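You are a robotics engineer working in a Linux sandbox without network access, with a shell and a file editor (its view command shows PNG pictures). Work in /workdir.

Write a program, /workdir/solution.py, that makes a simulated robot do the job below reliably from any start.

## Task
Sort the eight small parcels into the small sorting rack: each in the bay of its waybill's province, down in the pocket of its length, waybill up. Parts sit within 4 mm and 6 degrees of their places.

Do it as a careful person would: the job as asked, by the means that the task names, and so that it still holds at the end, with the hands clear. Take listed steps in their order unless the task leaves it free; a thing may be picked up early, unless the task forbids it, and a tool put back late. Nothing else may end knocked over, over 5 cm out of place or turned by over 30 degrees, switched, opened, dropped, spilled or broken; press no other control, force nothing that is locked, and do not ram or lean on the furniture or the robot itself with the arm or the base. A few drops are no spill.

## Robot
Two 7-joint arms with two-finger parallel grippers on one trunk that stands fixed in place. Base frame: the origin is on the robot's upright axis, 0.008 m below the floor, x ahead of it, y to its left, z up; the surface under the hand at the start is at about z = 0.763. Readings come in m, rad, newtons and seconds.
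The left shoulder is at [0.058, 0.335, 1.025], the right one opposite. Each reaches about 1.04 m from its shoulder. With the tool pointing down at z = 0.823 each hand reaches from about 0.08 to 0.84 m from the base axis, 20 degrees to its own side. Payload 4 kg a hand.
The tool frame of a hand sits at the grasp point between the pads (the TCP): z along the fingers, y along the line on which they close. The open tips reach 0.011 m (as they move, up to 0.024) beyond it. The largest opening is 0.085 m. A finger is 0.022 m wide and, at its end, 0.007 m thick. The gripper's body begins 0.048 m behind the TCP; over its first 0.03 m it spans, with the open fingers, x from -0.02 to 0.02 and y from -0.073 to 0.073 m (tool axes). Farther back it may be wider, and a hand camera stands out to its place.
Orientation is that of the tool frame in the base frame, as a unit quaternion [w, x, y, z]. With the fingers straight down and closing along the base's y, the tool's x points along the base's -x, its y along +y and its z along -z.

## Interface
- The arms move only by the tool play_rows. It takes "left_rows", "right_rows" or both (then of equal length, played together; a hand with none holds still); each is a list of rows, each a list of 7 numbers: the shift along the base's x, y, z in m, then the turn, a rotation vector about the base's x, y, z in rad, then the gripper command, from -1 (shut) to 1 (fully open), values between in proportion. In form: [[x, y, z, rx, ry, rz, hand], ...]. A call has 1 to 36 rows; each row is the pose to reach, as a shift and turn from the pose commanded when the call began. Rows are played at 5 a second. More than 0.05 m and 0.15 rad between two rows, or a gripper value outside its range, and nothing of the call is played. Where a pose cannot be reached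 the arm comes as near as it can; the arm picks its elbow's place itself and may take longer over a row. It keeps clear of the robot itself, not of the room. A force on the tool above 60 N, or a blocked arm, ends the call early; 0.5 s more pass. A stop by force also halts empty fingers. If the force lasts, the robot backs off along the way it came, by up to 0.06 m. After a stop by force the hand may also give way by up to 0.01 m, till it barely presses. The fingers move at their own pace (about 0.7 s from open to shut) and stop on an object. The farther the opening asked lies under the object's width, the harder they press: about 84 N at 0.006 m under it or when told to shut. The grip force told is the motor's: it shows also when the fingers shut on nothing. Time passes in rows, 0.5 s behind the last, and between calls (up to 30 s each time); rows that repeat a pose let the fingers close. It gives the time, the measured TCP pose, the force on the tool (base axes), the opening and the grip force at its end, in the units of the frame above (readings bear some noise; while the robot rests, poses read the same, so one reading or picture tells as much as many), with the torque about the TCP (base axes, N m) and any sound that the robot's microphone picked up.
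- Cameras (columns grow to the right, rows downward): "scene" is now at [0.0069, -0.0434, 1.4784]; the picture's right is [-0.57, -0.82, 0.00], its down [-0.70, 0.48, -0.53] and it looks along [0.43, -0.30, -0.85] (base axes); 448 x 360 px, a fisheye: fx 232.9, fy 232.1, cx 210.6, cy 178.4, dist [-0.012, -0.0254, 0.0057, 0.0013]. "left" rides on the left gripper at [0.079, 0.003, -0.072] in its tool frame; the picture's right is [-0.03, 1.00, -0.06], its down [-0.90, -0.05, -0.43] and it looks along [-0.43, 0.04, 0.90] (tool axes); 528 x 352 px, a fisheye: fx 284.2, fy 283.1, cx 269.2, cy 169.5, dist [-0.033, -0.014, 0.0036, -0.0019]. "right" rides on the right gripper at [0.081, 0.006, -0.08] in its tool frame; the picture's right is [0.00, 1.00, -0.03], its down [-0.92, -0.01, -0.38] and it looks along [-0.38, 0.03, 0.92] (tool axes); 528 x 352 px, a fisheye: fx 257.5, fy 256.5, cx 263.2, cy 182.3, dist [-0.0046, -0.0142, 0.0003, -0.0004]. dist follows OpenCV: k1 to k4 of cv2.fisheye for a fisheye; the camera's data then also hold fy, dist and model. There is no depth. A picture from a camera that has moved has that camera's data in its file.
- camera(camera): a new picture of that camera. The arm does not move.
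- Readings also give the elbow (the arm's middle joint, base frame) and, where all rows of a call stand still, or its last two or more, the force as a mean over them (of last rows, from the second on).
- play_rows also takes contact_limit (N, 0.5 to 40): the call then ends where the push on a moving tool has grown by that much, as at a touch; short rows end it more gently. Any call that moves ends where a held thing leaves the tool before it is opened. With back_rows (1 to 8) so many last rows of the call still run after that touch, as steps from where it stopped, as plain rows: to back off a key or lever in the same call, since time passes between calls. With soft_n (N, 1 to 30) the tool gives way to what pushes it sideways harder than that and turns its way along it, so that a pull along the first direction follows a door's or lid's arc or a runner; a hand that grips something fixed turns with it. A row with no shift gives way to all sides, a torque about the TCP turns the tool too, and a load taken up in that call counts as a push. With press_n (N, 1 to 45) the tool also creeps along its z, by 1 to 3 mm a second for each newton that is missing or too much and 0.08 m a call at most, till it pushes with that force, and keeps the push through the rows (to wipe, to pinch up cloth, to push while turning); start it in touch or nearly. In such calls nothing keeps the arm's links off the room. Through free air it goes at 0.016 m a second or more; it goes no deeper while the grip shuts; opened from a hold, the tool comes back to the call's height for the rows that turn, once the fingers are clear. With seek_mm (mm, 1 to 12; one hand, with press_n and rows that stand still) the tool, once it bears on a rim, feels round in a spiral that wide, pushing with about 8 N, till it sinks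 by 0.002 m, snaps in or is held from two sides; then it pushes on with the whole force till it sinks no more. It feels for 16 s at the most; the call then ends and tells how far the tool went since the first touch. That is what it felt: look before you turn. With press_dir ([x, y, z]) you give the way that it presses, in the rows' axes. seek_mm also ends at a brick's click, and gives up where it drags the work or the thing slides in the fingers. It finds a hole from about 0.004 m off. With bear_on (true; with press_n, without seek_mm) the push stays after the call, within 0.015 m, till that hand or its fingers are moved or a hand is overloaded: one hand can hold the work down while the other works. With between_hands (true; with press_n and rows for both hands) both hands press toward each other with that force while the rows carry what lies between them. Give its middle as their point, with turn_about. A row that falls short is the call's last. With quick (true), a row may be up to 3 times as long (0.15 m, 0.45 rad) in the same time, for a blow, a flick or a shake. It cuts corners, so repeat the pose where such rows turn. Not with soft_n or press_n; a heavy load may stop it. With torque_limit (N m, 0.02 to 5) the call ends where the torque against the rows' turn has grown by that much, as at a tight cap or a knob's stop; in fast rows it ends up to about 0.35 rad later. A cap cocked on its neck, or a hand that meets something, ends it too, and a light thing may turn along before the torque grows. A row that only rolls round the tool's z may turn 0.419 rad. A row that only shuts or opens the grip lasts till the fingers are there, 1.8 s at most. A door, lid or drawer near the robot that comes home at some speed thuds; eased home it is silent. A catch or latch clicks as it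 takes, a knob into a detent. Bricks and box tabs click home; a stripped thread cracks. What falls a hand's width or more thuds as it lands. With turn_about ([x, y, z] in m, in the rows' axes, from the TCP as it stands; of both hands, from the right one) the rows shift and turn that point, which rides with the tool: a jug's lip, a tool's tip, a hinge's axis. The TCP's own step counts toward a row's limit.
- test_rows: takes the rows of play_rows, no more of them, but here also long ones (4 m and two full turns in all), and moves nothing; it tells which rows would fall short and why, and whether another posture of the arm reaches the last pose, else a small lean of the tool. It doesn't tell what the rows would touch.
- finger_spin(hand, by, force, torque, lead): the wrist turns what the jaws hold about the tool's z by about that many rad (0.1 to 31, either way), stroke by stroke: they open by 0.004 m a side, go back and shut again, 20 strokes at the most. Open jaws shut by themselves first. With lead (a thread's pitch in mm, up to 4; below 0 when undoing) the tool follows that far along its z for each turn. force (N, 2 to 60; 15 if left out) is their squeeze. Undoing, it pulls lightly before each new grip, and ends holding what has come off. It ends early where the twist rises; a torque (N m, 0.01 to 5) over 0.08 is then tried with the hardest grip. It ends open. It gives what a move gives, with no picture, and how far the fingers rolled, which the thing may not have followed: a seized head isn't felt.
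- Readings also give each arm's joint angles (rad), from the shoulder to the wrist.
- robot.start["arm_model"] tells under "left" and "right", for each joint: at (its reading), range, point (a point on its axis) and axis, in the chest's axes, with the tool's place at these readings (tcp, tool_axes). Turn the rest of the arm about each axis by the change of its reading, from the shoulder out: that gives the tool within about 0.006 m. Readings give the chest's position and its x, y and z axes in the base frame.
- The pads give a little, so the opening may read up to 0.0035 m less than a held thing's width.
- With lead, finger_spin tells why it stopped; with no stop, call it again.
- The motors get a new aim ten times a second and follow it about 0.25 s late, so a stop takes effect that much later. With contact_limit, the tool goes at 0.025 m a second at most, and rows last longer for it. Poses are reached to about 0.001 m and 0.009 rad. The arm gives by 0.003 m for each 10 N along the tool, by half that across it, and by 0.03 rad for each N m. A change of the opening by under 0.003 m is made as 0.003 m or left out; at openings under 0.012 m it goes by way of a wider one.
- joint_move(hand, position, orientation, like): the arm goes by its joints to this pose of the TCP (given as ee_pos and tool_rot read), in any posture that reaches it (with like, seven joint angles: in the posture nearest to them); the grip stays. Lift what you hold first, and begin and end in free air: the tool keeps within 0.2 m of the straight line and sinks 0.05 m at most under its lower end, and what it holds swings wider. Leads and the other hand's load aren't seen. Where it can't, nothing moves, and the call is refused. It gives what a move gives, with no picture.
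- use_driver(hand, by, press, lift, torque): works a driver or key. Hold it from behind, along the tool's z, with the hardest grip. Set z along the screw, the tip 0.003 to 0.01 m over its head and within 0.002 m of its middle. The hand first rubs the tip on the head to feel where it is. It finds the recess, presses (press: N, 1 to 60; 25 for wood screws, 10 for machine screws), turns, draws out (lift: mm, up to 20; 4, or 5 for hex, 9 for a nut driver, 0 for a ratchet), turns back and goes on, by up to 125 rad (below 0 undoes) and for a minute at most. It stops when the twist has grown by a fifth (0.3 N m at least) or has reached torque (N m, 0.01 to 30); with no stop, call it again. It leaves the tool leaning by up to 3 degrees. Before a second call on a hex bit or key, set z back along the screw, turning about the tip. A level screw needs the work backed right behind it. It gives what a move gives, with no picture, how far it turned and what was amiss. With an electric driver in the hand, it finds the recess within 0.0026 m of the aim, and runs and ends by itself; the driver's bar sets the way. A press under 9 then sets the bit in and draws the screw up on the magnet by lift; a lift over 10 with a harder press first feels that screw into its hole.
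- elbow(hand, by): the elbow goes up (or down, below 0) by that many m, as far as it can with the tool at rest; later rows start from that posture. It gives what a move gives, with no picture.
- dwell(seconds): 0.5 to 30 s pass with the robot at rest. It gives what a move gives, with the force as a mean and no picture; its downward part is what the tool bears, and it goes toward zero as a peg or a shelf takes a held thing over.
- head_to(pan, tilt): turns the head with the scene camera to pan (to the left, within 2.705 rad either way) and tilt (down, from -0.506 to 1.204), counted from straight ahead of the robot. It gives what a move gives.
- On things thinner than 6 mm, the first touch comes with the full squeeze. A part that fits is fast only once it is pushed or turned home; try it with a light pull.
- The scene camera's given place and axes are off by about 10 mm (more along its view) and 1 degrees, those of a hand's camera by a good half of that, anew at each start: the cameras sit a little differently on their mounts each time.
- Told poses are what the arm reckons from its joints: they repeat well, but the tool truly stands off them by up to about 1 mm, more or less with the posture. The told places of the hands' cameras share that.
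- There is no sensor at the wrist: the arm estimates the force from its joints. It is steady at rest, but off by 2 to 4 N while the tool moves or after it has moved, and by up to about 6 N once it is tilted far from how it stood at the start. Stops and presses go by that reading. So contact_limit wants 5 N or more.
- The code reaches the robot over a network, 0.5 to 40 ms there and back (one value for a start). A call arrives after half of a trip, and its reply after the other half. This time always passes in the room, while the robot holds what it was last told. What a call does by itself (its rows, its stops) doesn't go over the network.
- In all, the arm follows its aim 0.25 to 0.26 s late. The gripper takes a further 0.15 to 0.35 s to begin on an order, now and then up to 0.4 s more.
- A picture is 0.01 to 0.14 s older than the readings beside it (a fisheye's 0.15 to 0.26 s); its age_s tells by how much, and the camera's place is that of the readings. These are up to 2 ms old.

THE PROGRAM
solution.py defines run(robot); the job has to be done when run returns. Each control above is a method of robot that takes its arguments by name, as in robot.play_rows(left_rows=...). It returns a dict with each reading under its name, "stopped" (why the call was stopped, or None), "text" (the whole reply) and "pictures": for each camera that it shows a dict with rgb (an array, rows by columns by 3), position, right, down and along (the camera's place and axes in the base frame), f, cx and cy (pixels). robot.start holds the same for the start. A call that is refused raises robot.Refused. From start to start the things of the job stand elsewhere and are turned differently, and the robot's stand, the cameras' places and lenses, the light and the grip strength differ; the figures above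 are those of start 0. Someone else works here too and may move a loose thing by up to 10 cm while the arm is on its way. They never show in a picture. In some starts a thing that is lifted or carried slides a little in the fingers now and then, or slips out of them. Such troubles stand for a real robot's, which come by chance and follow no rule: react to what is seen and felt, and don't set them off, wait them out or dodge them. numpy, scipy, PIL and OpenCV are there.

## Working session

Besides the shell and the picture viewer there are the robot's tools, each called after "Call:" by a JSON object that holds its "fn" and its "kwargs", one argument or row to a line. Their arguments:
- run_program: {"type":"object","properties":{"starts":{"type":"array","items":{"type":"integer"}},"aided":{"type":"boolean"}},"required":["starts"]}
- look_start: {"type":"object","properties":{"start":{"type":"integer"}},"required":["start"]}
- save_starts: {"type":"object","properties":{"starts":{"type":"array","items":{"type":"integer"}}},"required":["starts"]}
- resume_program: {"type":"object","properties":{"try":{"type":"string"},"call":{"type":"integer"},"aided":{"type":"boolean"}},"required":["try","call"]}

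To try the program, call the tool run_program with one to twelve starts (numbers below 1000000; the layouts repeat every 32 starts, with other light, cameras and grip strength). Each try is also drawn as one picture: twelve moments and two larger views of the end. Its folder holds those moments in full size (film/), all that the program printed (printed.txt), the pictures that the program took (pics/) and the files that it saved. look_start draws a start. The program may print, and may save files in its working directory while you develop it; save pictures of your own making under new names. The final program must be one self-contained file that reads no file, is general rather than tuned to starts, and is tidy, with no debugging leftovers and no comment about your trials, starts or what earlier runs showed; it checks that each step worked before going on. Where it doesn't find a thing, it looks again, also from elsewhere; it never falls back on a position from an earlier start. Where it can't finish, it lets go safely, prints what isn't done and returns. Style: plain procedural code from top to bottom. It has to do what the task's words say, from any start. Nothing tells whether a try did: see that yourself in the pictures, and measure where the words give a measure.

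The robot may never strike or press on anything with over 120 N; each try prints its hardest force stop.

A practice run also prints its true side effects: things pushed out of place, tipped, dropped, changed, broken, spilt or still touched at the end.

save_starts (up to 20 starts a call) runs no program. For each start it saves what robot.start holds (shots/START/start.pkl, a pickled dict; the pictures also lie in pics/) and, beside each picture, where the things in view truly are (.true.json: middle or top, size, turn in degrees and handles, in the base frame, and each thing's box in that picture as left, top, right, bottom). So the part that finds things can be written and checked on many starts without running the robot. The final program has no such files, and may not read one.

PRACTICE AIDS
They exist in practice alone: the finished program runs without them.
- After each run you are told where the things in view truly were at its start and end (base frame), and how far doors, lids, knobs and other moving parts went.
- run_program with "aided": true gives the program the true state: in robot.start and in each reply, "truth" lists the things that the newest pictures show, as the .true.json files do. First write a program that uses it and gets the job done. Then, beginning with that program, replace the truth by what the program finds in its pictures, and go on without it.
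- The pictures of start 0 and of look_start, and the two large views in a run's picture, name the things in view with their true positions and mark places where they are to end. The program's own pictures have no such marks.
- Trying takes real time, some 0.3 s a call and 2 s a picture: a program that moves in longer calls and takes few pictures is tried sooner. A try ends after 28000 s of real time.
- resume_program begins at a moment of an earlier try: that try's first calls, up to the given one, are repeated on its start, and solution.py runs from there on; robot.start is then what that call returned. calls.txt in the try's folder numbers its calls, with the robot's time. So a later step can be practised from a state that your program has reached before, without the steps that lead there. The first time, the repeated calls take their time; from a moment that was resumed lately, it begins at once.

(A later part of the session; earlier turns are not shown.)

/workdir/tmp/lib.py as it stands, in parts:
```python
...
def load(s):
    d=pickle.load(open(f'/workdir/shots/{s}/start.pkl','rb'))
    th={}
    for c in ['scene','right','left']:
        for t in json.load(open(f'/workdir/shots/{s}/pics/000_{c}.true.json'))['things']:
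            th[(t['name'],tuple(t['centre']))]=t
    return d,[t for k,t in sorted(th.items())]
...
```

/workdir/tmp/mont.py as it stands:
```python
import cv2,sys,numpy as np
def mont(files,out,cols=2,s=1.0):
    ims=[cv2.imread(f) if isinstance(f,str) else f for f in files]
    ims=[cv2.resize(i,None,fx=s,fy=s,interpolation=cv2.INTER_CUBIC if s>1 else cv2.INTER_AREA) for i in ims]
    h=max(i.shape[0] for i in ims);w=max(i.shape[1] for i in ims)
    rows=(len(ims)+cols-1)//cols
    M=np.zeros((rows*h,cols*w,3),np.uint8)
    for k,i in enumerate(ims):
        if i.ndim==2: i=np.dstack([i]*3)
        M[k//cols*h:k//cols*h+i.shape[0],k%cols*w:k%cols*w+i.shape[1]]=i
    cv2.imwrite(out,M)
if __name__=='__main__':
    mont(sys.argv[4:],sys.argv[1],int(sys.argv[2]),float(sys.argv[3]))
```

View /workdir/tmp/a.png

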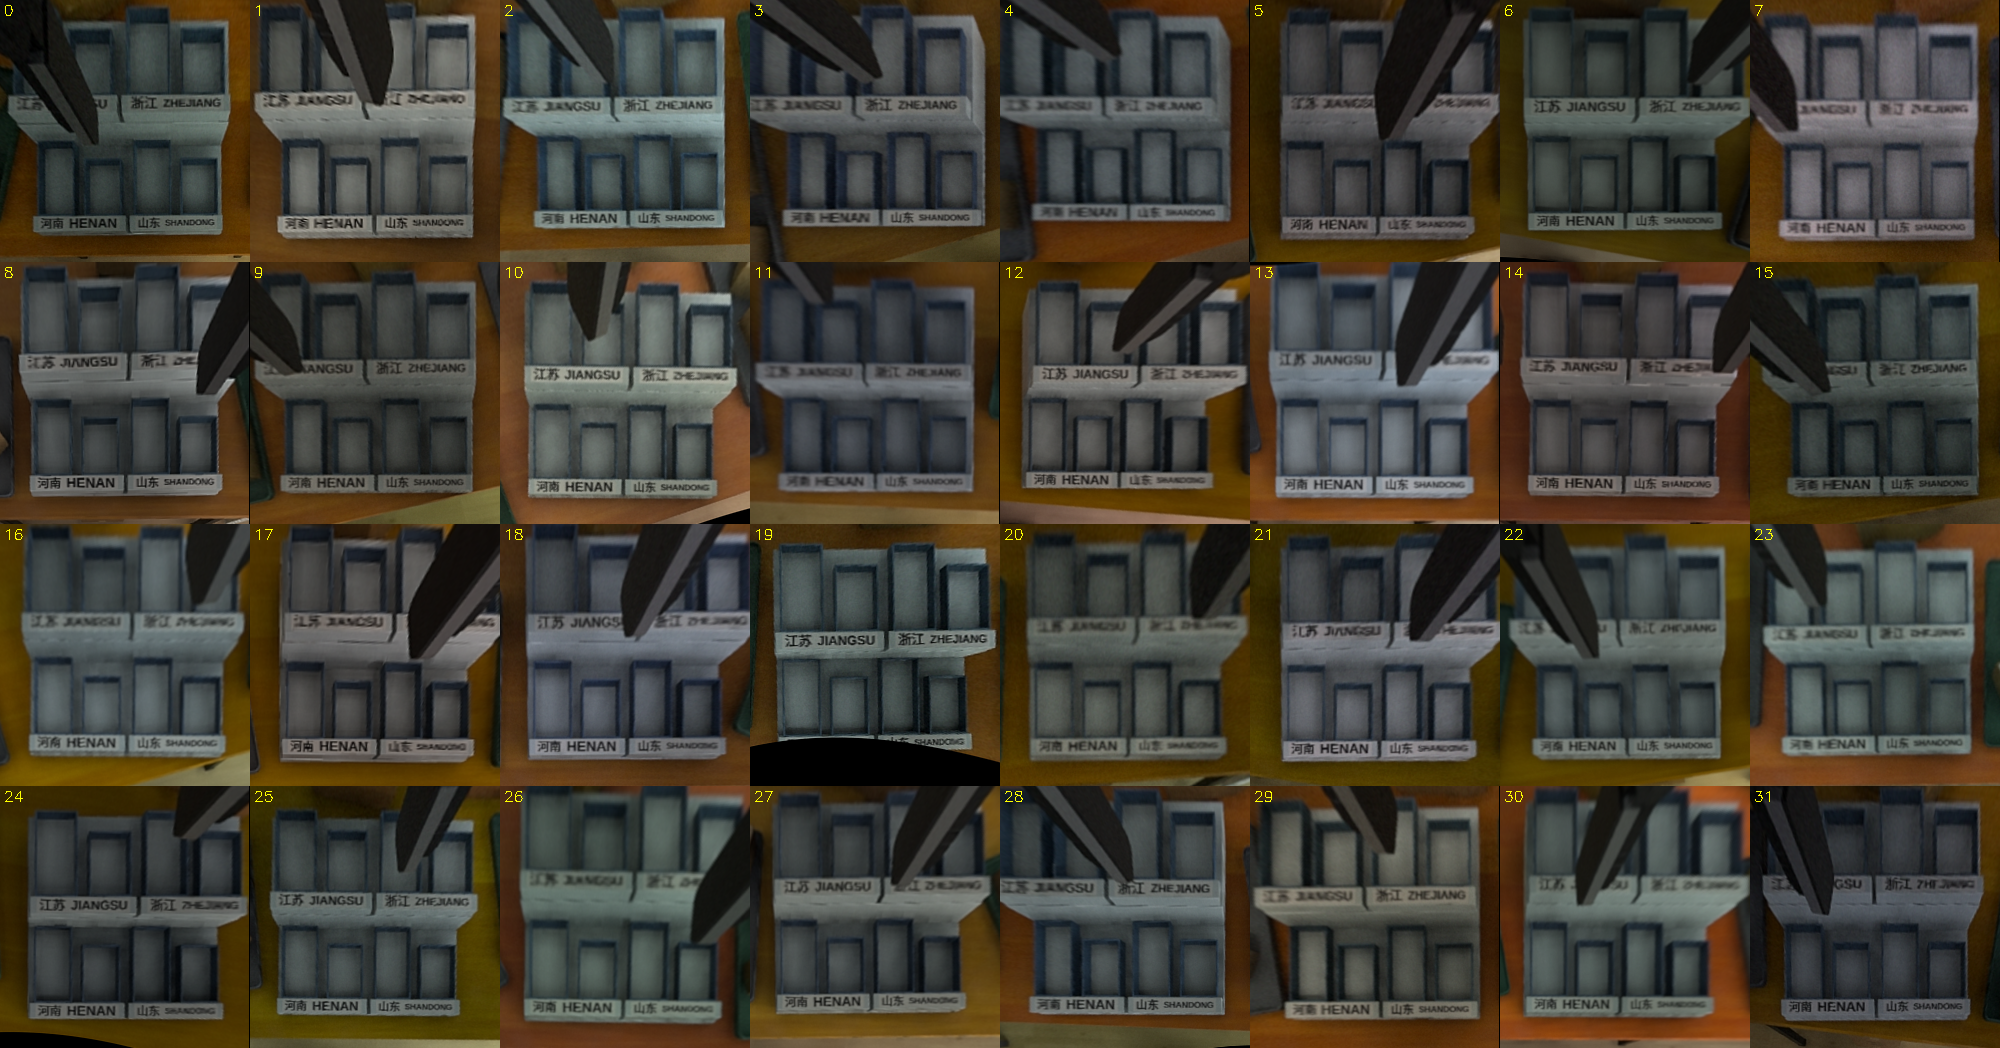

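```bash
cd /workdir/tmp; python3 - <<'E'
from lib import *
from mont import mont
ims=[]
for s in range(32):
    d,th=load(s)
    im=np.full((230,480,3),255,np.uint8)
    for t in th:
        c=np.array(t['centre'][:2]);a=np.radians(t['yaw']);R=np.array([[np.cos(a),-np.sin(a)],[np.sin(a),np.cos(a)]])
        P=c+(np.array([[1,1],[1,-1],[-1,-1],[-1,1]])*np.array(t['size'][:2])/2)@R.T
        p=np.stack([240-P[:,1]*340,(1.0-P[:,0])*340],1).astype(np.int32)
        cv2.polylines(im,[p],True,(0,0,200) if 'parcel' in t['name'] else (0,0,0),1,cv2.LINE_AA)
    for h in ['left','right']:
        P=d[h+'_ee_pos'];cv2.circle(im,(int(240-P[1]*340),int((1-P[0])*340)),3,(255,0,0),-1)
    cv2.line(im,(240,0),(240,230),(200,200,200));cv2.rectangle(im,(0,0),(479,229),(0,200,0))
    cv2.putText(im,str(s),(3,15),0,0.5,(0,0,0))
    ims.append(im)
    r=[t for t in th if 'rack' in t['name']][0];k=r['size'][0]/0.32
    ps=[t for t in th if 'parcel' in t['name']]
    print(s,round(k,3),np.round(np.array(r['size'])/k,4),[np.round(np.array(ps[i]['size'][:2])/k,4).tolist() for i in (0,-1)],sorted([round(t['size'][2]/k*1000,1) for t in ps if 'long' in t['name']]),sorted([round(t['size'][2]/k*1000,1) for t in ps if 'short' in t['name']]), round(max(t['centre'][0] for t in ps),3), round(max(abs(t['centre'][1]) for t in ps),3))
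mont(ims,'a.png',4,1)
E
```

```text
0 1.081 [0.32   0.3098 0.074 ] [[0.0518, 0.1147], [0.0518, 0.0851]] [36.1, 37.9, 39.8, 41.6] [41.6, 44.4, 46.2, 48.1] 0.761 0.57
1 0.944 [0.32   0.3105 0.0742] [[0.0519, 0.1155], [0.0519, 0.0848]] [36.0, 38.1, 40.3, 42.4] [42.4, 44.5, 45.6, 47.7] 0.78 0.49
2 1.009 [0.32   0.3101 0.0743] [[0.0525, 0.1149], [0.0525, 0.0852]] [35.7, 37.6, 39.6, 41.6] [41.6, 43.6, 45.6, 47.6] 0.767 0.402
3 1.081 [0.32   0.3098 0.074 ] [[0.0518, 0.1147], [0.0518, 0.0851]] [36.1, 37.9, 39.8, 41.6] [41.6, 44.4, 46.2, 48.1] 0.704 0.465
4 0.922 [0.32   0.3102 0.0738] [[0.0521, 0.115], [0.0521, 0.0846]] [35.8, 38.0, 40.1, 42.3] [42.3, 44.5, 45.6, 47.7] 0.782 0.373
5 0.925 [0.32   0.3103 0.0735] [[0.0519, 0.1146], [0.0519, 0.0854]] [35.7, 37.8, 40.0, 42.2] [42.2, 44.3, 46.5, 47.6] 0.727 0.406
6 1.038 [0.32   0.3104 0.0742] [[0.052, 0.1147], [0.052, 0.0848]] [35.7, 37.6, 40.5, 42.4] [42.4, 44.3, 46.3, 48.2] 0.623 0.423
7 0.969 [0.32   0.3107 0.0743] [[0.0516, 0.1156], [0.0516, 0.0846]] [36.1, 38.2, 40.3, 42.3] [42.3, 44.4, 46.5, 48.5] 0.747 0.443
8 1.078 [0.32   0.3098 0.0742] [[0.0519, 0.115], [0.0519, 0.0853]] [36.2, 38.0, 39.9, 41.7] [41.7, 43.6, 46.4, 48.2] 0.71 0.472
9 1.075 [0.32   0.3107 0.0744] [[0.0521, 0.1153], [0.0521, 0.0847]] [36.3, 38.1, 40.0, 41.9] [41.9, 43.7, 46.5, 48.4] 0.745 0.477
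10 0.972 [0.32   0.3097 0.0741] [[0.0525, 0.1152], [0.0525, 0.0854]] [36.0, 38.1, 40.1, 42.2] [42.2, 44.2, 46.3, 48.4] 0.759 0.561
11 0.988 [0.32   0.3099 0.0739] [[0.0516, 0.1144], [0.0516, 0.0851]] [36.5, 37.5, 39.5, 41.5] [41.5, 43.5, 45.6, 47.6] 0.689 0.419
12 0.947 [0.32   0.3105 0.0739] [[0.0517, 0.1151], [0.0517, 0.0855]] [35.9, 38.0, 40.1, 42.2] [42.2, 44.4, 46.5, 48.6] 0.745 0.464
13 1.078 [0.32   0.3098 0.0742] [[0.0519, 0.115], [0.0519, 0.0853]] [36.2, 38.0, 39.9, 41.7] [41.7, 43.6, 46.4, 48.2] 0.786 0.387
14 1.05 [0.32   0.3105 0.0743] [[0.0524, 0.1152], [0.0524, 0.0848]] [36.2, 38.1, 40.0, 41.9] [41.9, 43.8, 45.7, 47.6] 0.653 0.461
15 1.066 [0.32   0.3106 0.0741] [[0.0516, 0.1154], [0.0516, 0.0854]] [35.7, 38.5, 40.4, 42.2] [42.2, 44.1, 46.0, 47.9] 0.742 0.482
16 0.938 [0.32   0.3093 0.0736] [[0.0523, 0.1152], [0.0523, 0.0853]] [36.3, 38.4, 39.5, 41.6] [41.6, 43.7, 45.9, 48.0] 0.717 0.471
17 0.934 [0.32   0.3093 0.0738] [[0.0524, 0.1145], [0.0524, 0.0845]] [36.4, 37.5, 39.6, 41.7] [41.7, 43.9, 46.0, 48.2] 0.724 0.437
18 1.019 [0.32   0.3102 0.0736] [[0.052, 0.1148], [0.052, 0.0854]] [36.3, 38.3, 40.2, 42.2] [42.2, 44.2, 46.1, 48.1] 0.712 0.542
19 1.022 [0.32   0.3102 0.0744] [[0.0519, 0.1145], [0.0519, 0.0851]] [36.2, 38.2, 40.1, 42.1] [42.1, 44.0, 46.0, 48.0] 0.675 0.558
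20 0.984 [0.32   0.3098 0.0742] [[0.0518, 0.1148], [0.0518, 0.0853]] [35.6, 37.6, 39.6, 41.7] [41.7, 43.7, 45.7, 47.7] 0.727 0.386
21 0.95 [0.32   0.3105 0.0737] [[0.0516, 0.1147], [0.0516, 0.0853]] [35.8, 37.9, 40.0, 42.1] [42.1, 44.2, 46.3, 48.4] 0.803 0.419
22 0.994 [0.32   0.3099 0.0745] [[0.0523, 0.1147], [0.0523, 0.0855]] [36.2, 38.2, 40.3, 42.3] [42.3, 44.3, 46.3, 48.3] 0.692 0.473
23 0.984 [0.32   0.3098 0.0742] [[0.0518, 0.1148], [0.0518, 0.0853]] [35.6, 37.6, 39.6, 41.7] [41.7, 43.7, 45.7, 47.7] 0.689 0.418
24 0.963 [0.32   0.3096 0.0738] [[0.0519, 0.1153], [0.0519, 0.0852]] [36.4, 38.4, 40.5, 41.6] [41.6, 43.6, 45.7, 47.8] 0.696 0.534
25 1.028 [0.32   0.3103 0.0739] [[0.0525, 0.1148], [0.0525, 0.0846]] [36.0, 37.9, 39.9, 41.8] [41.8, 43.8, 45.7, 47.7] 0.782 0.447
26 1.025 [0.32   0.3102 0.0741] [[0.0517, 0.1151], [0.0517, 0.0849]] [36.1, 38.0, 40.0, 42.0] [42.0, 43.9, 45.9, 47.8] 0.727 0.513
27 1.047 [0.32   0.3095 0.0736] [[0.0516, 0.1146], [0.0516, 0.085]] [36.3, 38.2, 40.1, 42.0] [42.0, 43.9, 45.9, 47.8] 0.695 0.407
28 1.066 [0.32   0.3097 0.0741] [[0.0516, 0.1145], [0.0516, 0.0854]] [35.7, 37.5, 40.4, 42.2] [42.2, 44.1, 46.0, 47.9] 0.789 0.425
29 0.941 [0.32   0.3094 0.0744] [[0.0521, 0.1148], [0.0521, 0.085]] [36.1, 38.3, 40.4, 41.5] [41.5, 43.6, 45.7, 47.8] 0.7 0.388
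30 1.066 [0.32   0.3106 0.0741] [[0.0516, 0.1154], [0.0516, 0.0854]] [35.7, 38.5, 40.4, 42.2] [42.2, 44.1, 46.0, 47.9] 0.717 0.553
31 1.069 [0.32   0.3097 0.0739] [[0.0524, 0.1151], [0.0524, 0.0851]] [35.6, 38.4, 40.2, 42.1] [42.1, 44.0, 45.8, 47.7] 0.685 0.446
```

View /workdir/tmp/a.png

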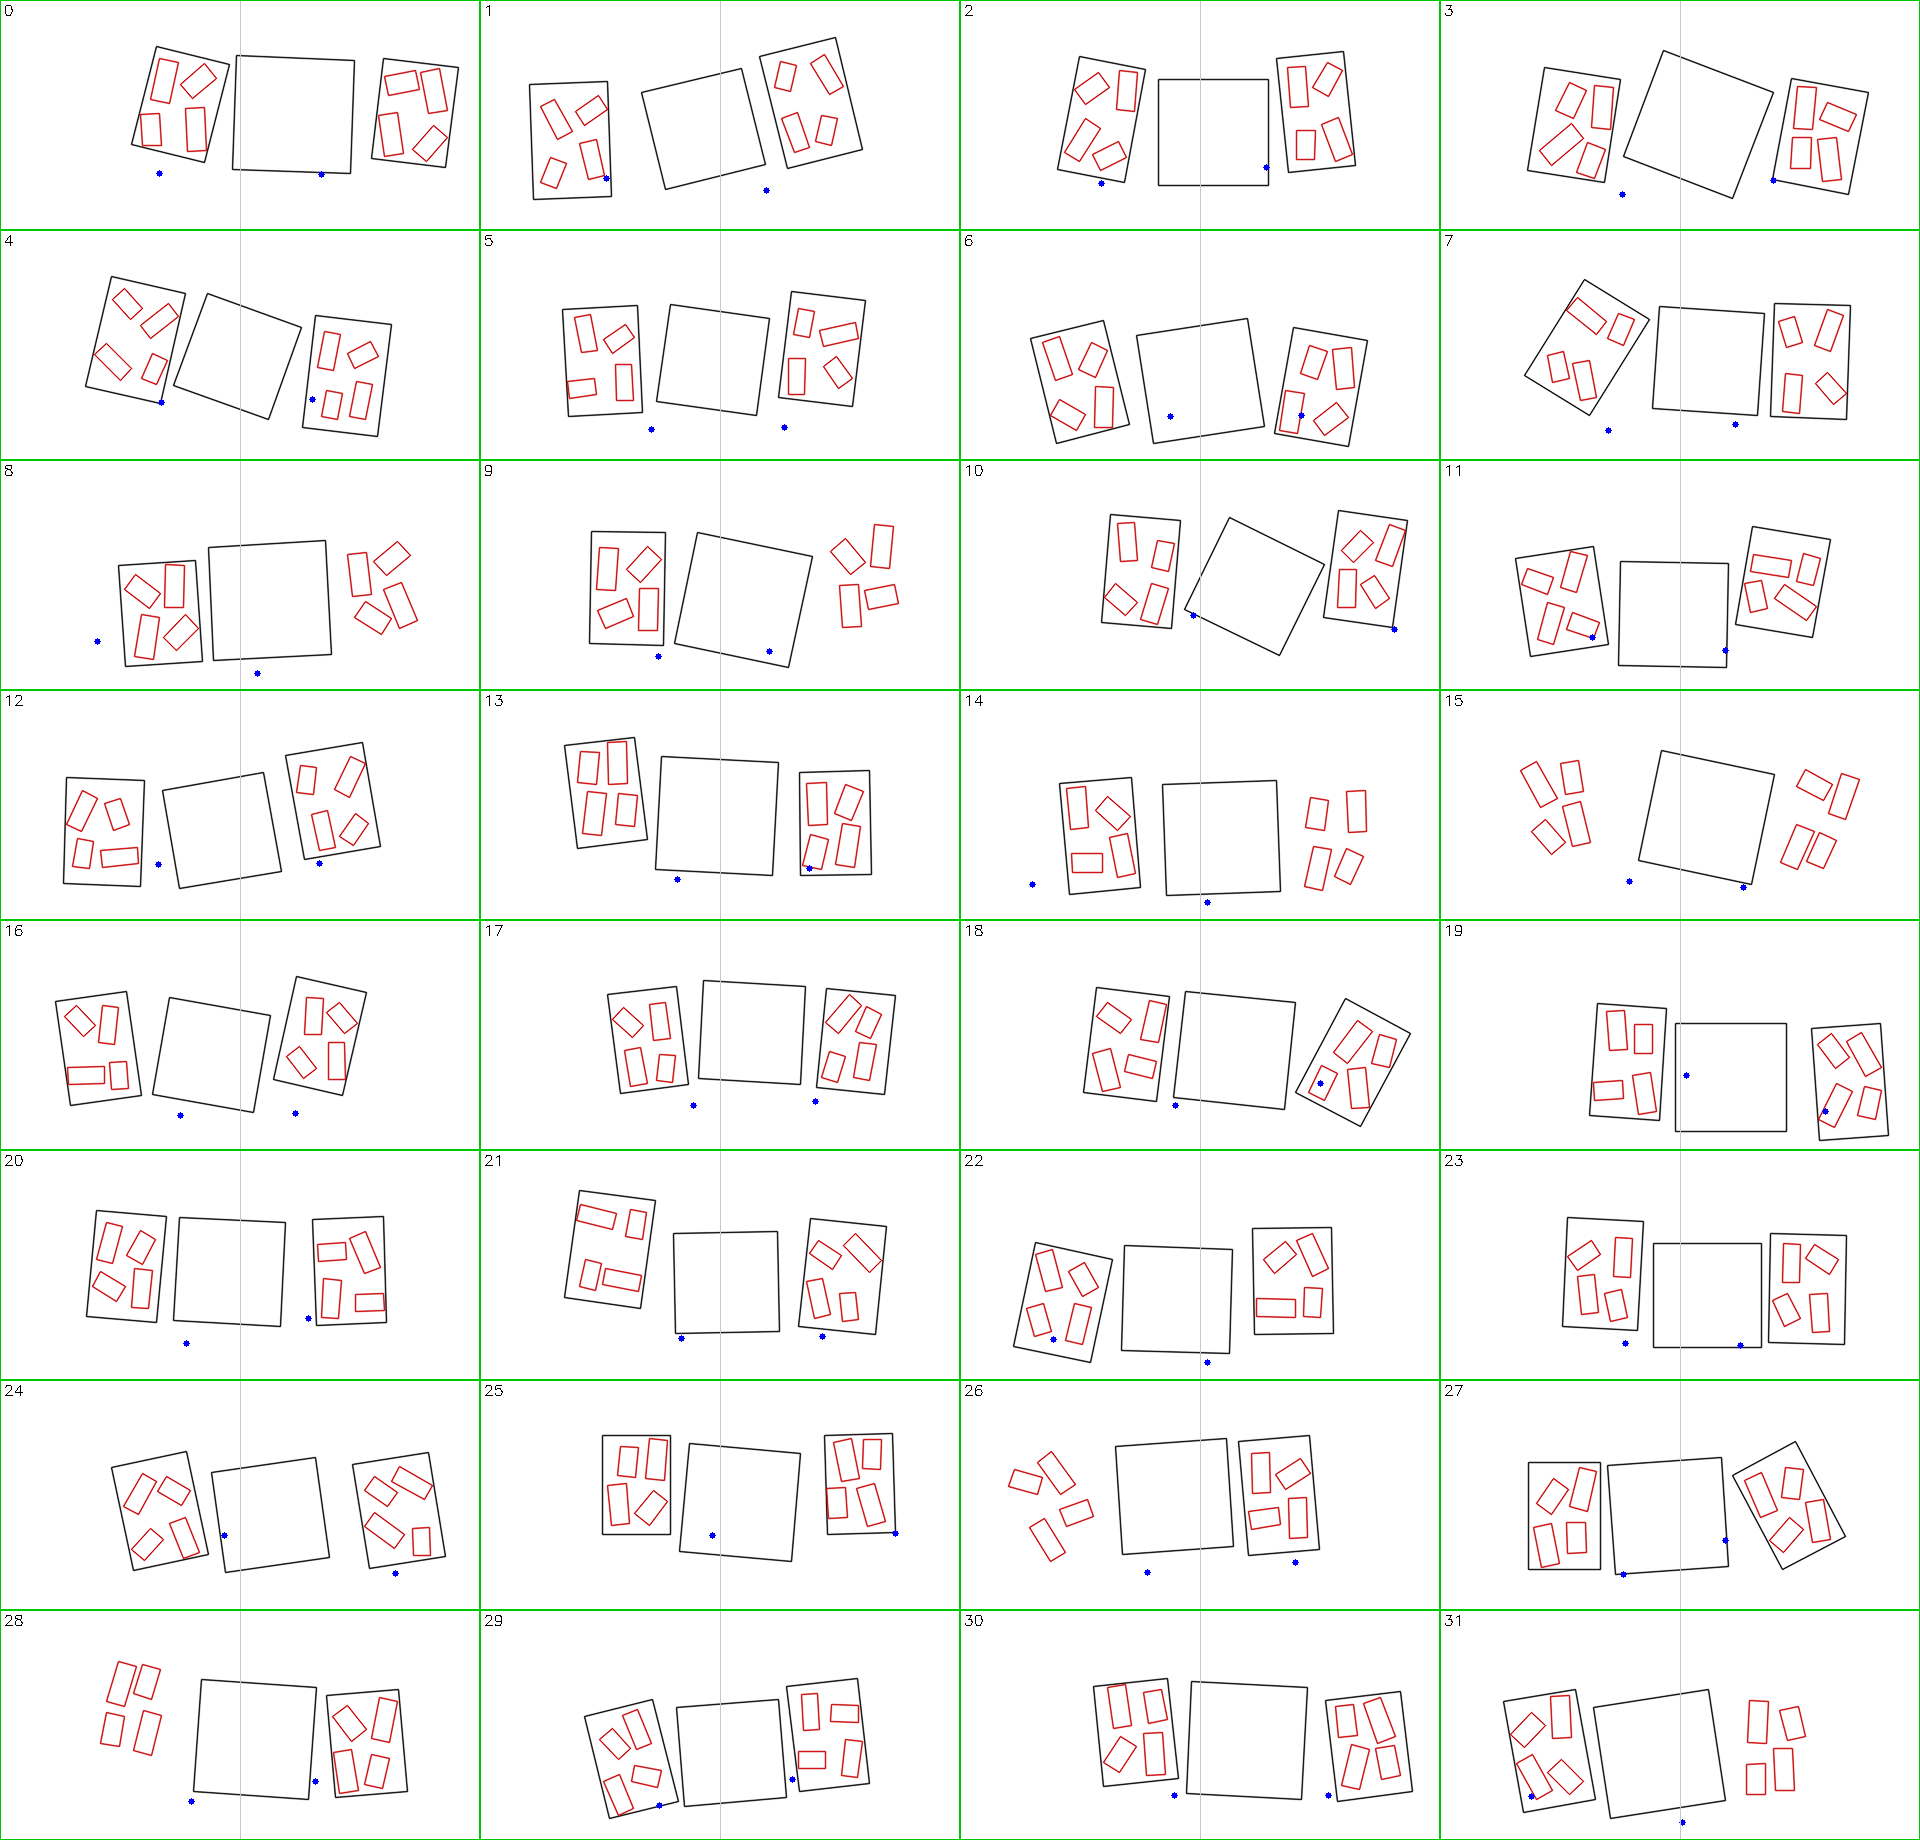

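View /workdir/runs/003_start3/pics/000_left.png

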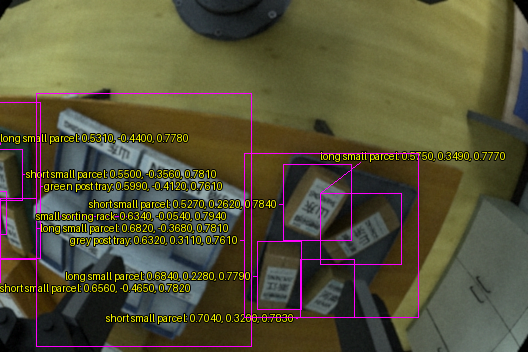

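```bash
cd /workdir; cat > tmp/motion_dev.py <<'E'
import numpy as np, pickle
from scipy.spatial.transform import Rotation as Rot
S={}
LOG=[]
def upd(r):
    for k,v in r.items():
        if k!='pictures': S[k]=v
    return r
def pose(h):
    q=S[h+'_tool_rot']
    return np.array(S[h+'_ee_pos']),Rot.from_quat([q[1],q[2],q[3],q[0]]).as_matrix()
def tool(yaw,tilt=0,roll=0):
    # yaw: direction of the tool's x (camera side); tilt: fingers lean toward the camera side
    return (Rot.from_euler('z',yaw)*Rot.from_euler('y',-tilt)*Rot.from_euler('x',np.pi+roll)).as_matrix()
GR={'left':1.0,'right':1.0}
def move(robot,h,p,R,g=None,step=0.04,astep=0.13,**kw):
    p0,R0=pose(h)
    if g is not None: GR[h]=g
    d=np.asarray(p)-p0; w=Rot.from_matrix(R@R0.T).as_rotvec()
    n=int(max(1,np.ceil(np.linalg.norm(d)/step),np.ceil(np.linalg.norm(w)/astep)))
    n=min(n,36)
    rows=[[*map(float,d*i/n),*map(float,w*i/n),GR[h]] for i in range(1,n+1)]
    r=upd(robot.play_rows(**{h+'_rows':rows},**kw))
    p1,R1=pose(h)
    print(h,'move err',np.round((p1-p)*1000,1),np.round(np.degrees(Rot.from_matrix(R1@R.T).as_rotvec()),2),r['stopped'],S[h+'_joint angles'],'F',S[h+'_force'],S[h+'_grip_width'],S[h+'_grip_force'],'t',S['time_s'],list(r.get('pictures',{})))
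    return r
def snap(robot,h,tag=''):
    r=robot.camera(camera=h)
    pic=dict(r['pictures'][h]); upd(r)
    if h!='scene': pic['tool']=pose(h); pic['grip']=S[h+'_grip_width']
    pic['hand']=h; pic['tag']=tag; pic['truth']=r.get('truth')
    LOG.append(pic)
    return r
def dump():
    pickle.dump(LOG,open('log.pkl','wb'))
E
cat tmp/motion_dev.py > solution.py; cat >> solution.py <<'E'
def run(robot):
    upd(robot.start)
    tr=robot.start['truth']
    print(type(tr), str(tr)[:300])
    th=tr['things'] if isinstance(tr,dict) and 'things' in tr else tr
    if isinstance(th,dict): th=[t for v in th.values() for t in (v['things'] if isinstance(v,dict) else v)]
    rack=[t for t in th if 'rack' in t['name']][0]
    c=np.array(rack['centre']); top=rack['foot_top_z'][1]
    h='right'
    move(robot,'left',[0.45,0.35,1.08],tool(np.pi*1.5))
    r=move(robot,h,[c[0]-0.08,c[1],top+0.15],tool(np.pi))
    print(r['text'])
    r=snap(robot,h); print(r['text'], list(r))
    for yaw in (np.pi/2,0,-np.pi/2):
        move(robot,h,[c[0]+0.04*np.cos(yaw),c[1]+0.04*np.sin(yaw),top+0.15],tool(yaw)); snap(robot,h)
    move(robot,h,[c[0]-0.06,c[1],top+0.15],tool(0,0.45)); snap(robot,h)
    for dx in (-0.12,0.03):
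        for dy in (-0.085,0.085):
            move(robot,h,[c[0]+dx,c[1]+dy,top+(0.03 if dx<0 else 0.05)],tool(0,0.3)); snap(robot,h)
    for dx in (-0.12,0.03):
        for dy in (-0.085,0.085):
            move(robot,h,[c[0]+dx+0.02,c[1]+dy+0.03,top+0.05],tool(np.pi/2,0.0)); snap(robot,h)
    move(robot,h,[c[0]-0.02,c[1]+0.16,top+0.07],tool(np.pi/2,-0.4)); snap(robot,h)
    move(robot,h,[c[0]-0.18,c[1],top+0.07],tool(np.pi-0.3,-0.2)); snap(robot,h)
    move(robot,h,[c[0]-0.02,c[1],top+0.1],tool(0,0))
    move(robot,h,[c[0]-0.02,c[1]-0.16,top+0.07],tool(-np.pi/2,-0.4)); snap(robot,h)
    move(robot,h,[0.62,-0.5,top+0.15],tool(0,0.4)); snap(robot,h)
    move(robot,'left',[0.62,0.2,top+0.15],tool(0,0.4)); snap(robot,'left')
    for t in th:
        if 'parcel' in t['name']:
            h='left' if t['centre'][1]>c[1] else 'right'
            yaw=(np.radians(t['yaw']+90)+np.pi/2)%np.pi-np.pi/2
            move(robot,h,[t['centre'][0]-0.02,t['centre'][1],t['foot_top_z'][1]+0.05],tool(yaw,0.3)); snap(robot,h)
    dump()
E
```

```text
(no output)
```

Call:
{"fn": "run_program", "kwargs": {
  "starts": [0],
  "aided": true
}}

```text
start 0: the program ran to its end; ended at 68 s after 54 calls; force stops 0; side effects: none; picture: runs/004_start0/film.png
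truly, at the start (base frame, m): long small parcel middle [0.619, 0.13, 0.788], turned 93.0 degrees; short small parcel middle [0.578, -0.559, 0.792], turned -131.0 degrees; short small parcel middle [0.761, 0.123, 0.79], turned -140.0 degrees; long small parcel middle [0.604, -0.444, 0.786], turned 99.0 degrees; short small parcel middle [0.755, -0.476, 0.793], turned -169.0 degrees; long small parcel middle [0.731, -0.57, 0.787], turned 101.0 degrees; long small parcel middle [0.761, 0.222, 0.79], turned -102.0 degrees; short small parcel middle [0.618, 0.261, 0.791], turned -87.0 degrees; small sorting rack middle [0.662, -0.158, 0.803], turned -92.0 degrees; green post tray middle [0.693, 0.175, 0.77], turned -104.0 degrees; grey post tray middle [0.667, -0.514, 0.77], turned -97.0 degrees
truly, at the end (base frame, m): long small parcel middle [0.619, 0.13, 0.788], turned 93.0 degrees; short small parcel middle [0.578, -0.559, 0.792], turned -131.0 degrees; short small parcel middle [0.761, 0.123, 0.79], turned -140.0 degrees; long small parcel middle [0.604, -0.444, 0.786], turned 99.0 degrees; short small parcel middle [0.755, -0.476, 0.793], turned -169.0 degrees; long small parcel middle [0.731, -0.57, 0.787], turned 101.0 degrees; long small parcel middle [0.761, 0.222, 0.79], turned -102.0 degrees; short small parcel middle [0.618, 0.261, 0.791], turned -87.0 degrees; grey post tray middle [0.667, -0.514, 0.77], turned -97.0 degrees; green post tray middle [0.693, 0.175, 0.77], turned -104.0 degrees; parcel middle [1.024, -0.435, 0.819], turned -32.0 degrees; small sorting rack middle [0.662, -0.158, 0.803], turned -92.0 degrees
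  0.4 -0.3] [-0.08  0.08 -0.16] None [0.227, 0.85, -0.611, 1.201, 0.475, 1.23, 0.737] F [1.1, -2.8, 1.4] 0.0852 0.2 t 28.3 []
right move err [-0.4 -1.   0.2] [ 0.    0.16 -0.08] None [0.005, 1.054, -0.572, 0.726, 0.494, 1.457, 1.192] F [-0.1, -3.0, 2.5] 0.0852 0.1 t 30.2 []
right move err [-0.1  0.4 -0.9] [-0.16  0.   -0.16] None [0.403, 1.311, -0.497, 0.068, 0.492, 1.773, 1.133] F [0.7, -2.5, 0.9] 0.0852 0.1 t 31.9 []
right move err [ 41.9 -28.7 -12.4] [14.41 -0.48  0.51] None [0.504, 1.311, -0.407, 0.042, 0.541, 1.855, 1.091] F [0.8, -1.6, 1.3] 0.0852 0.0 t 33.0 []
right move err [-0.2 -0.2 -0.7] [ 0.11 -0.17 -0.26] None [-0.065, 0.527, -0.784, 1.827, 0.684, 0.911, 1.785] F [0.9, -0.6, 1.8] 0.0852 0.0 t 36.0 []
right move err [-0.1  0.3  0.1] [ 0.11 -0.11 -0.23] None [0.237, 0.796, -0.11, 0.997, 0.079, 1.351, -0.335] F [1.1, -1.6, 0.7] 0.0852 0.0 t 40.9 []
right move err [ 0.2 -0.4  0.7] [ 0.18 -0.1   0.06] None [-0.168, 0.798, 0.044, 1.166, -0.443, 1.29, -1.222] F [1.1, -2.6, -0.1] 0.0852 0.1 t 44.0 []
right move err [-0.3  0.6 -0.6] [-0.25 -0.51  0.07] None [-0.522, 0.457, -0.227, 1.541, -0.042, 0.763, 0.365] F [1.1, -0.9, -0.6] 0.0852 0.1 t 47.4 []
left move err [ 0.1 -0.7 -0.8] [-0.25  0.07  0.07] None [0.072, 0.445, -0.316, 1.571, 0.37, 0.792, -0.548] F [0.4, 0.8, 0.8] 0.0852 0.0 t 50.5 []
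left move err [0.1 1.2 1.1] [ 0.04 -0.08 -0.21] None [0.281, 0.661, -0.227, 1.628, 0.476, 0.646, -0.843] F [-0.8, 0.4, 1.2] 0.0852 0.0 t 52.6 []
right move err [-0.4  0.1  0.1] [ 0.34 -0.11  0.22] None [-0.281, 0.578, 0.154, 1.745, 0.003, 0.536, -0.319] F [-0.7, -1.1, 0.5] 0.0852 0.0 t 54.3 []
left move err [-0.3  0.   0.2] [0.01 0.32 0.2 ] None [-0.037, 1.052, -0.681, 0.953, 0.482, 1.031, 0.393] F [1.2, 1.1, -0.2] 0.0852 0.0 t 56.6 []
right move err [ 0.3 -0.5 -0. ] [-0.57 -0.04  0.19] None [-0.475, 0.606, -0.281, 1.777, 0.096, 0.501, 0.346] F [-0.6, -2.1, 0.8] 0.0852 0.1 t 58.5 []
right move err [0.6 0.8 0. ] [ 0.11 -0.7  -0.47] None [0.075, 1.023, 0.456, 0.859, -0.115, 1.196, -1.199] F [0.4, -1.8, 1.3] 0.0852 0.2 t 61.5 []
right move err [-0.7  0.  -0.4] [-0.34 -0.18  0.55] None [-0.532, 0.92, -0.227, 1.094, 0.016, 0.888, 0.611] F [1.4, -1.3, -0.5] 0.0852 0.1 t 64.6 []
left move err [ 0.  -0.9 -1.1] [ 0.32 -0.08 -0.14] None [-0.059, 0.909, -0.449, 1.175, 0.464, 0.846, -0.225] F [0.7, 0.5, 0.0] 0.0852 0.1 t 67.1 []
left move err [-0.6  0.1 -0.3] [-0.42 -0.43 -0.17] None [-0.051, 0.593, -0.309, 1.775, 0.469, 0.538, -0.607] F [1.8, 0.2, -0.9] 0.0852 0.1 t 68.5 []
```

```bash
cd /workdir; ls runs/004_start0 runs/004_start0/pics | head -70 | tr '\n' ' '; head -60 runs/004_start0/printed.txt | cut -c1-420; python3 tmp/mont.py tmp/a.png 4 0.95 $(ls runs/004_start0/pics/*.png | grep -v 000_ | head -16)
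```

```text
runs/004_start0: calls.txt film film.png log.pkl pics printed.txt solution.py  runs/004_start0/pics: 000_left.json 000_left.png 000_right.json 000_right.png 000_scene.json 000_scene.png 003_right.json 003_right.png 006_right.json 006_right.png 008_right.json 008_right.png 011_right.json 011_right.png 013_right.json 013_right.png 015_right.json 015_right.png 018_right.json 018_right.png 020_right.json 020_right.png 022_right.json 022_right.png 025_right.json 025_right.png 027_right.json 027_right.png 029_right.json 029_right.png 032_right.json 032_right.png 034_right.json 034_right.png 036_right.json 036_right.png 040_right.json 040_right.png 043_right.json 043_right.png 045_left.json 045_left.png 048_left.json 048_left.png 050_right.json 050_right.png 052_left.json 052_left.png 055_right.json 055_right.png 057_right.json 057_right.png 060_right.json 060_right.png 062_left.json 062_left.png 064_left.json 064_left.png <class 'list'> [{'name': 'long small parcel', 'centre': [0.619, 0.13, 0.788], 'size': [0.056, 0.124, 0.043], 'yaw': 93.0, 'tilt': 0, 'foot_top_z': [0.767, 0.81]}, {'name': 'short small parcel', 'centre': [0.578, -0.559, 0.792], 'size': [0.056, 0.092, 0.05], 'yaw': -131.0, 'tilt': 0, 'foot_top_z': [0.767, 0.817]}, 
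left move err [0.1 0.  0.4] [-0.   -0.16 -0.08] None [-0.679, 0.279, -0.829, 1.517, 0.206, 1.433, 1.414] F [0.0, -1.6, -1.5] 0.0852 0.0 t 3.1 []
right move err [-0.1  0.7  0.4] [-0.11  0.23 -0.11] None [-0.037, 0.726, -0.745, 1.143, 0.469, 1.44, 2.503] F [0.7, -2.5, 1.1] 0.0852 0.1 t 4.5 []
time_s: 4.5
left_ee_pos: [0.4499, 0.35, 1.0804]
left_tool_rot: [-0.001, 0.707, -0.707, 0.002]
left_force: [-0.4, -1.4, -0.8]
left_ft_torque: [0.0, -0.26, -0.08]
left_grip_width: 0.0852
left_grip_force: 0.1
left_joint angles: [-0.681, 0.279, -0.829, 1.517, 0.206, 1.433, 1.414]
left_elbow: [0.1419, 0.4058, 1.431]
right_ee_pos: [0.5819, -0.1573, 0.9934]
right_tool_rot: [-0.002, 0.001, 1.0, -0.001]
right_force: [0.7, -2.5, 1.1]
right_ft_torque: [0.31, 0.1, -0.16]
right_grip_width: 0.0852
right_grip_force: 0.1
right_joint angles: [-0.037, 0.726, -0.745, 1.143, 0.469, 1.44, 2.503]
right_elbow: [0.336, -0.3472, 1.342]
right joints allow a turn about the tool's z of: [6.283, -0.698]
chest position: [-0.0001, -0.0, 1.0248]
chest axes: [[1.0, 0.0, 0.0], [0.0, 1.0, 0.0], [0.0, 0.0, 1.0]]
head pan, tilt: [-0.604, 1.018]
taken ['stopped', 'text', 'taken', 'truth', 'pictures']
right move err [ 0.2 -0.4 -0.2] [-0.16  0.16 -0.16] None [0.234, 0.909, -0.358, 0.644, 0.283, 1.623, 1.122] F [2.1, -2.0, 1.3] 0.0852 0.1 t 7.6 []
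right move err [-0.6 -0.1 -0.9] [-0.34  0.11  0.23] None [0.244, 1.009, -0.103, 0.4, 0.094, 1.74, -0.279] F [0.8, -2.6, 2.5] 0.0852 0.1 t 11.1 []
right move err [ 0.7 -0.6  1. ] [-0.   -0.16 -0.32] None [0.271, 0.799, 0.155, 0.819, -0.112, 1.527, -1.735] F [0.8, -0.7, 0.6] 0.0852 0.1 t 14.2 []
right move err [-0.6  0.4  0.1] [-0.39 -0.23  0.15] None [0.309, 0.4, -0.133, 1.642, 0.365, 0.717, -0.644] F [1.0, -2.6, 2.1] 0.0852 0.0 t 17.4 []
right move err [ 0.2 -0.2  0.2] [0.06 0.17 0.36] None [0.096, 0.475, -0.159, 1.93, 0.3, 0.469, -0.471] F [1.0, -1.2, 1.9] 0.0852 0.0 t 18.7 []
right move err [ 0.7  0.2 -0.8] [-0.31 -0.06 -0.28] None [0.534, 0.588, -0.073, 1.703, 0.361, 0.63, -0.864] F [1.4, -3.4, -0.6] 0.0852 0.0 t 20.2 []
right move err [-0.8 -0.6 -0.4] [0.34 0.39 0.05] None [0.04, 0.724, -0.202, 1.368, 0.251, 0.78, -0.326] F [-0.5, -2.0, 1.3] 0.0852 0.0 t 22.0 []
right move err [0.3 0.5 1.1] [ 0.   -0.17  0.  ] None [0.386, 0.829, -0.119, 1.141, 0.276, 0.916, -0.595] F [2.6, -2.6, -0.4] 0.0852 0.0 t 23.5 []
right move err [-0.3  0.1  0.3] [ 0.24 -0.08  0.08] None [-0.143, 0.721, -0.644, 1.477, 0.459, 1.094, 0.981] F [0.0, -1.2, 0.0] 0.0852 0.1 t 26.7 []
right move err [ 0.6  0.4 -0.3] [-0.08  0.08 -0.16] None [0.227, 0.85, -0.611, 1.201, 0.475, 1.23, 0.737] F [1.1, -2.8, 1.4] 0.0852 0.2 t 28.3 []
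right move err [-0.4 -1.   0.2] [ 0.    0.16 -0.08] None [0.005, 1.054, -0.572, 0.726, 0.494, 1.457, 1.192] F [-0.1, -3.0, 2.5] 0.0852 0.1 t 30.2 []
right move err [-0.1  0.4 -0.9] [-0.16  0.   -0.16] None [0.403, 1.311, -0.497, 0.068, 0.492, 1.773, 1.133] F [0.7, -2.5, 0.9] 0.0852 0.1 t 31.9 []
right move err [ 41.9 -28.7 -12.4] [14.41 -0.48  0.51] None [0.504, 1.311, -0.407, 0.042, 0.541, 1.855, 1.091] F [0.8, -1.6, 1.3] 0.0852 0.0 t 33.0 []
right move err [-0.2 -0.2 -0.7] [ 0.11 -0.17 -0.26] None [-0.065, 0.527, -0.784, 1.827, 0.684, 0.911, 1.785] F [0.9, -0.6, 1.8] 0.0852 0.0 t 36.0 []
right move err [-0.1  0.3  0.1] [ 0.11 -0.11 -0.23] None [0.237, 0.796, -0.11, 0.997, 0.079, 1.351, -0.335] F [1.1, -1.6, 0.7] 0.0852 0.0 t 40.9 []
right move err [ 0.2 -0.4  0.7] [ 0.18 -0.1   0.06] None [-0.168, 0.798, 0.044, 1.166, -0.443, 1.29, -1.222] F [1.1, -2.6, -0.1] 0.0852 0.1 t 44.0 []
right move err [-0.3  0.6 -0.6] [-0.25 -0.51  0.07] None [-0.522, 0.457, -0.227, 1.541, -0.042, 0.763, 0.365] F [1.1, -0.9, -0.6] 0.0852 0.1 t 47.4 []
left move err [ 0.1 -0.7 -0.8] [-0.25  0.07  0.07] None [0.072, 0.445, -0.316, 1.571, 0.37, 0.792, -0.548] F [0.4, 0.8, 0.8] 0.0852 0.0 t 50.5 []
left move err [0.1 1.2 1.1] [ 0.04 -0.08 -0.21] None [0.281, 0.661, -0.227, 1.628, 0.476, 0.646, -0.843] F [-0.8, 0.4, 1.2] 0.0852 0.0 t 52.6 []
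right move err [-0.4  0.1  0.1] [ 0.34 -0.11  0.22] None [-0.281, 0.578, 0.154, 1.745, 0.003, 0.536, -0.319] F [-0.7, -1.1, 0.5] 0.0852 0.0 t 54.3 []
left move err [-0.3  0.   0.2] [0.01 0.32 0.2 ] None [-0.037, 1.052, -0.681, 0.953, 0.482, 1.031, 0.393] F [1.2, 1.1, -0.2] 0.0852 0.0 t 56.6 []
right move err [ 0.3 -0.5 -0. ] [-0.57 -0.04  0.19] None [-0.475, 0.606, -0.281, 1.777, 0.096, 0.501, 0.346] F [-0.6, -2.1, 0.8] 0.0852 0.1 t 58.5 []
right move err [0.6 0.8 0. ] [ 0.11 -0.7  -0.47] None [0.075, 1.023, 0.456, 0.859, -0.115, 1.196, -1.199] F [0.4, -1.8, 1.3] 0.0852 0.2 t 61.5 []
right move err [-0.7  0.  -0.4] [-0.34 -0.18  0.55] None [-0.532, 0.92, -0.227, 1.094, 0.016, 0.888, 0.611] F [1.4, -1.3, -0.5] 0.0852 0.1 t 64.6 []
left move err [ 0.  -0.9 -1.1] [ 0.32 -0.08 -0.14] None [-0.059, 0.909, -0.449, 1.175, 0.464, 0.846, -0.225] F [0.7, 0.5, 0.0] 0.0852 0.1 t 67.1 []
left move err [-0.6  0.1 -0.3] [-0.42 -0.43 -0.17] None [-0.051, 0.593, -0.309, 1.775, 0.469, 0.538, -0.607] F [1.8, 0.2, -0.9] 0.0852 0.1 t 68.5 []
```

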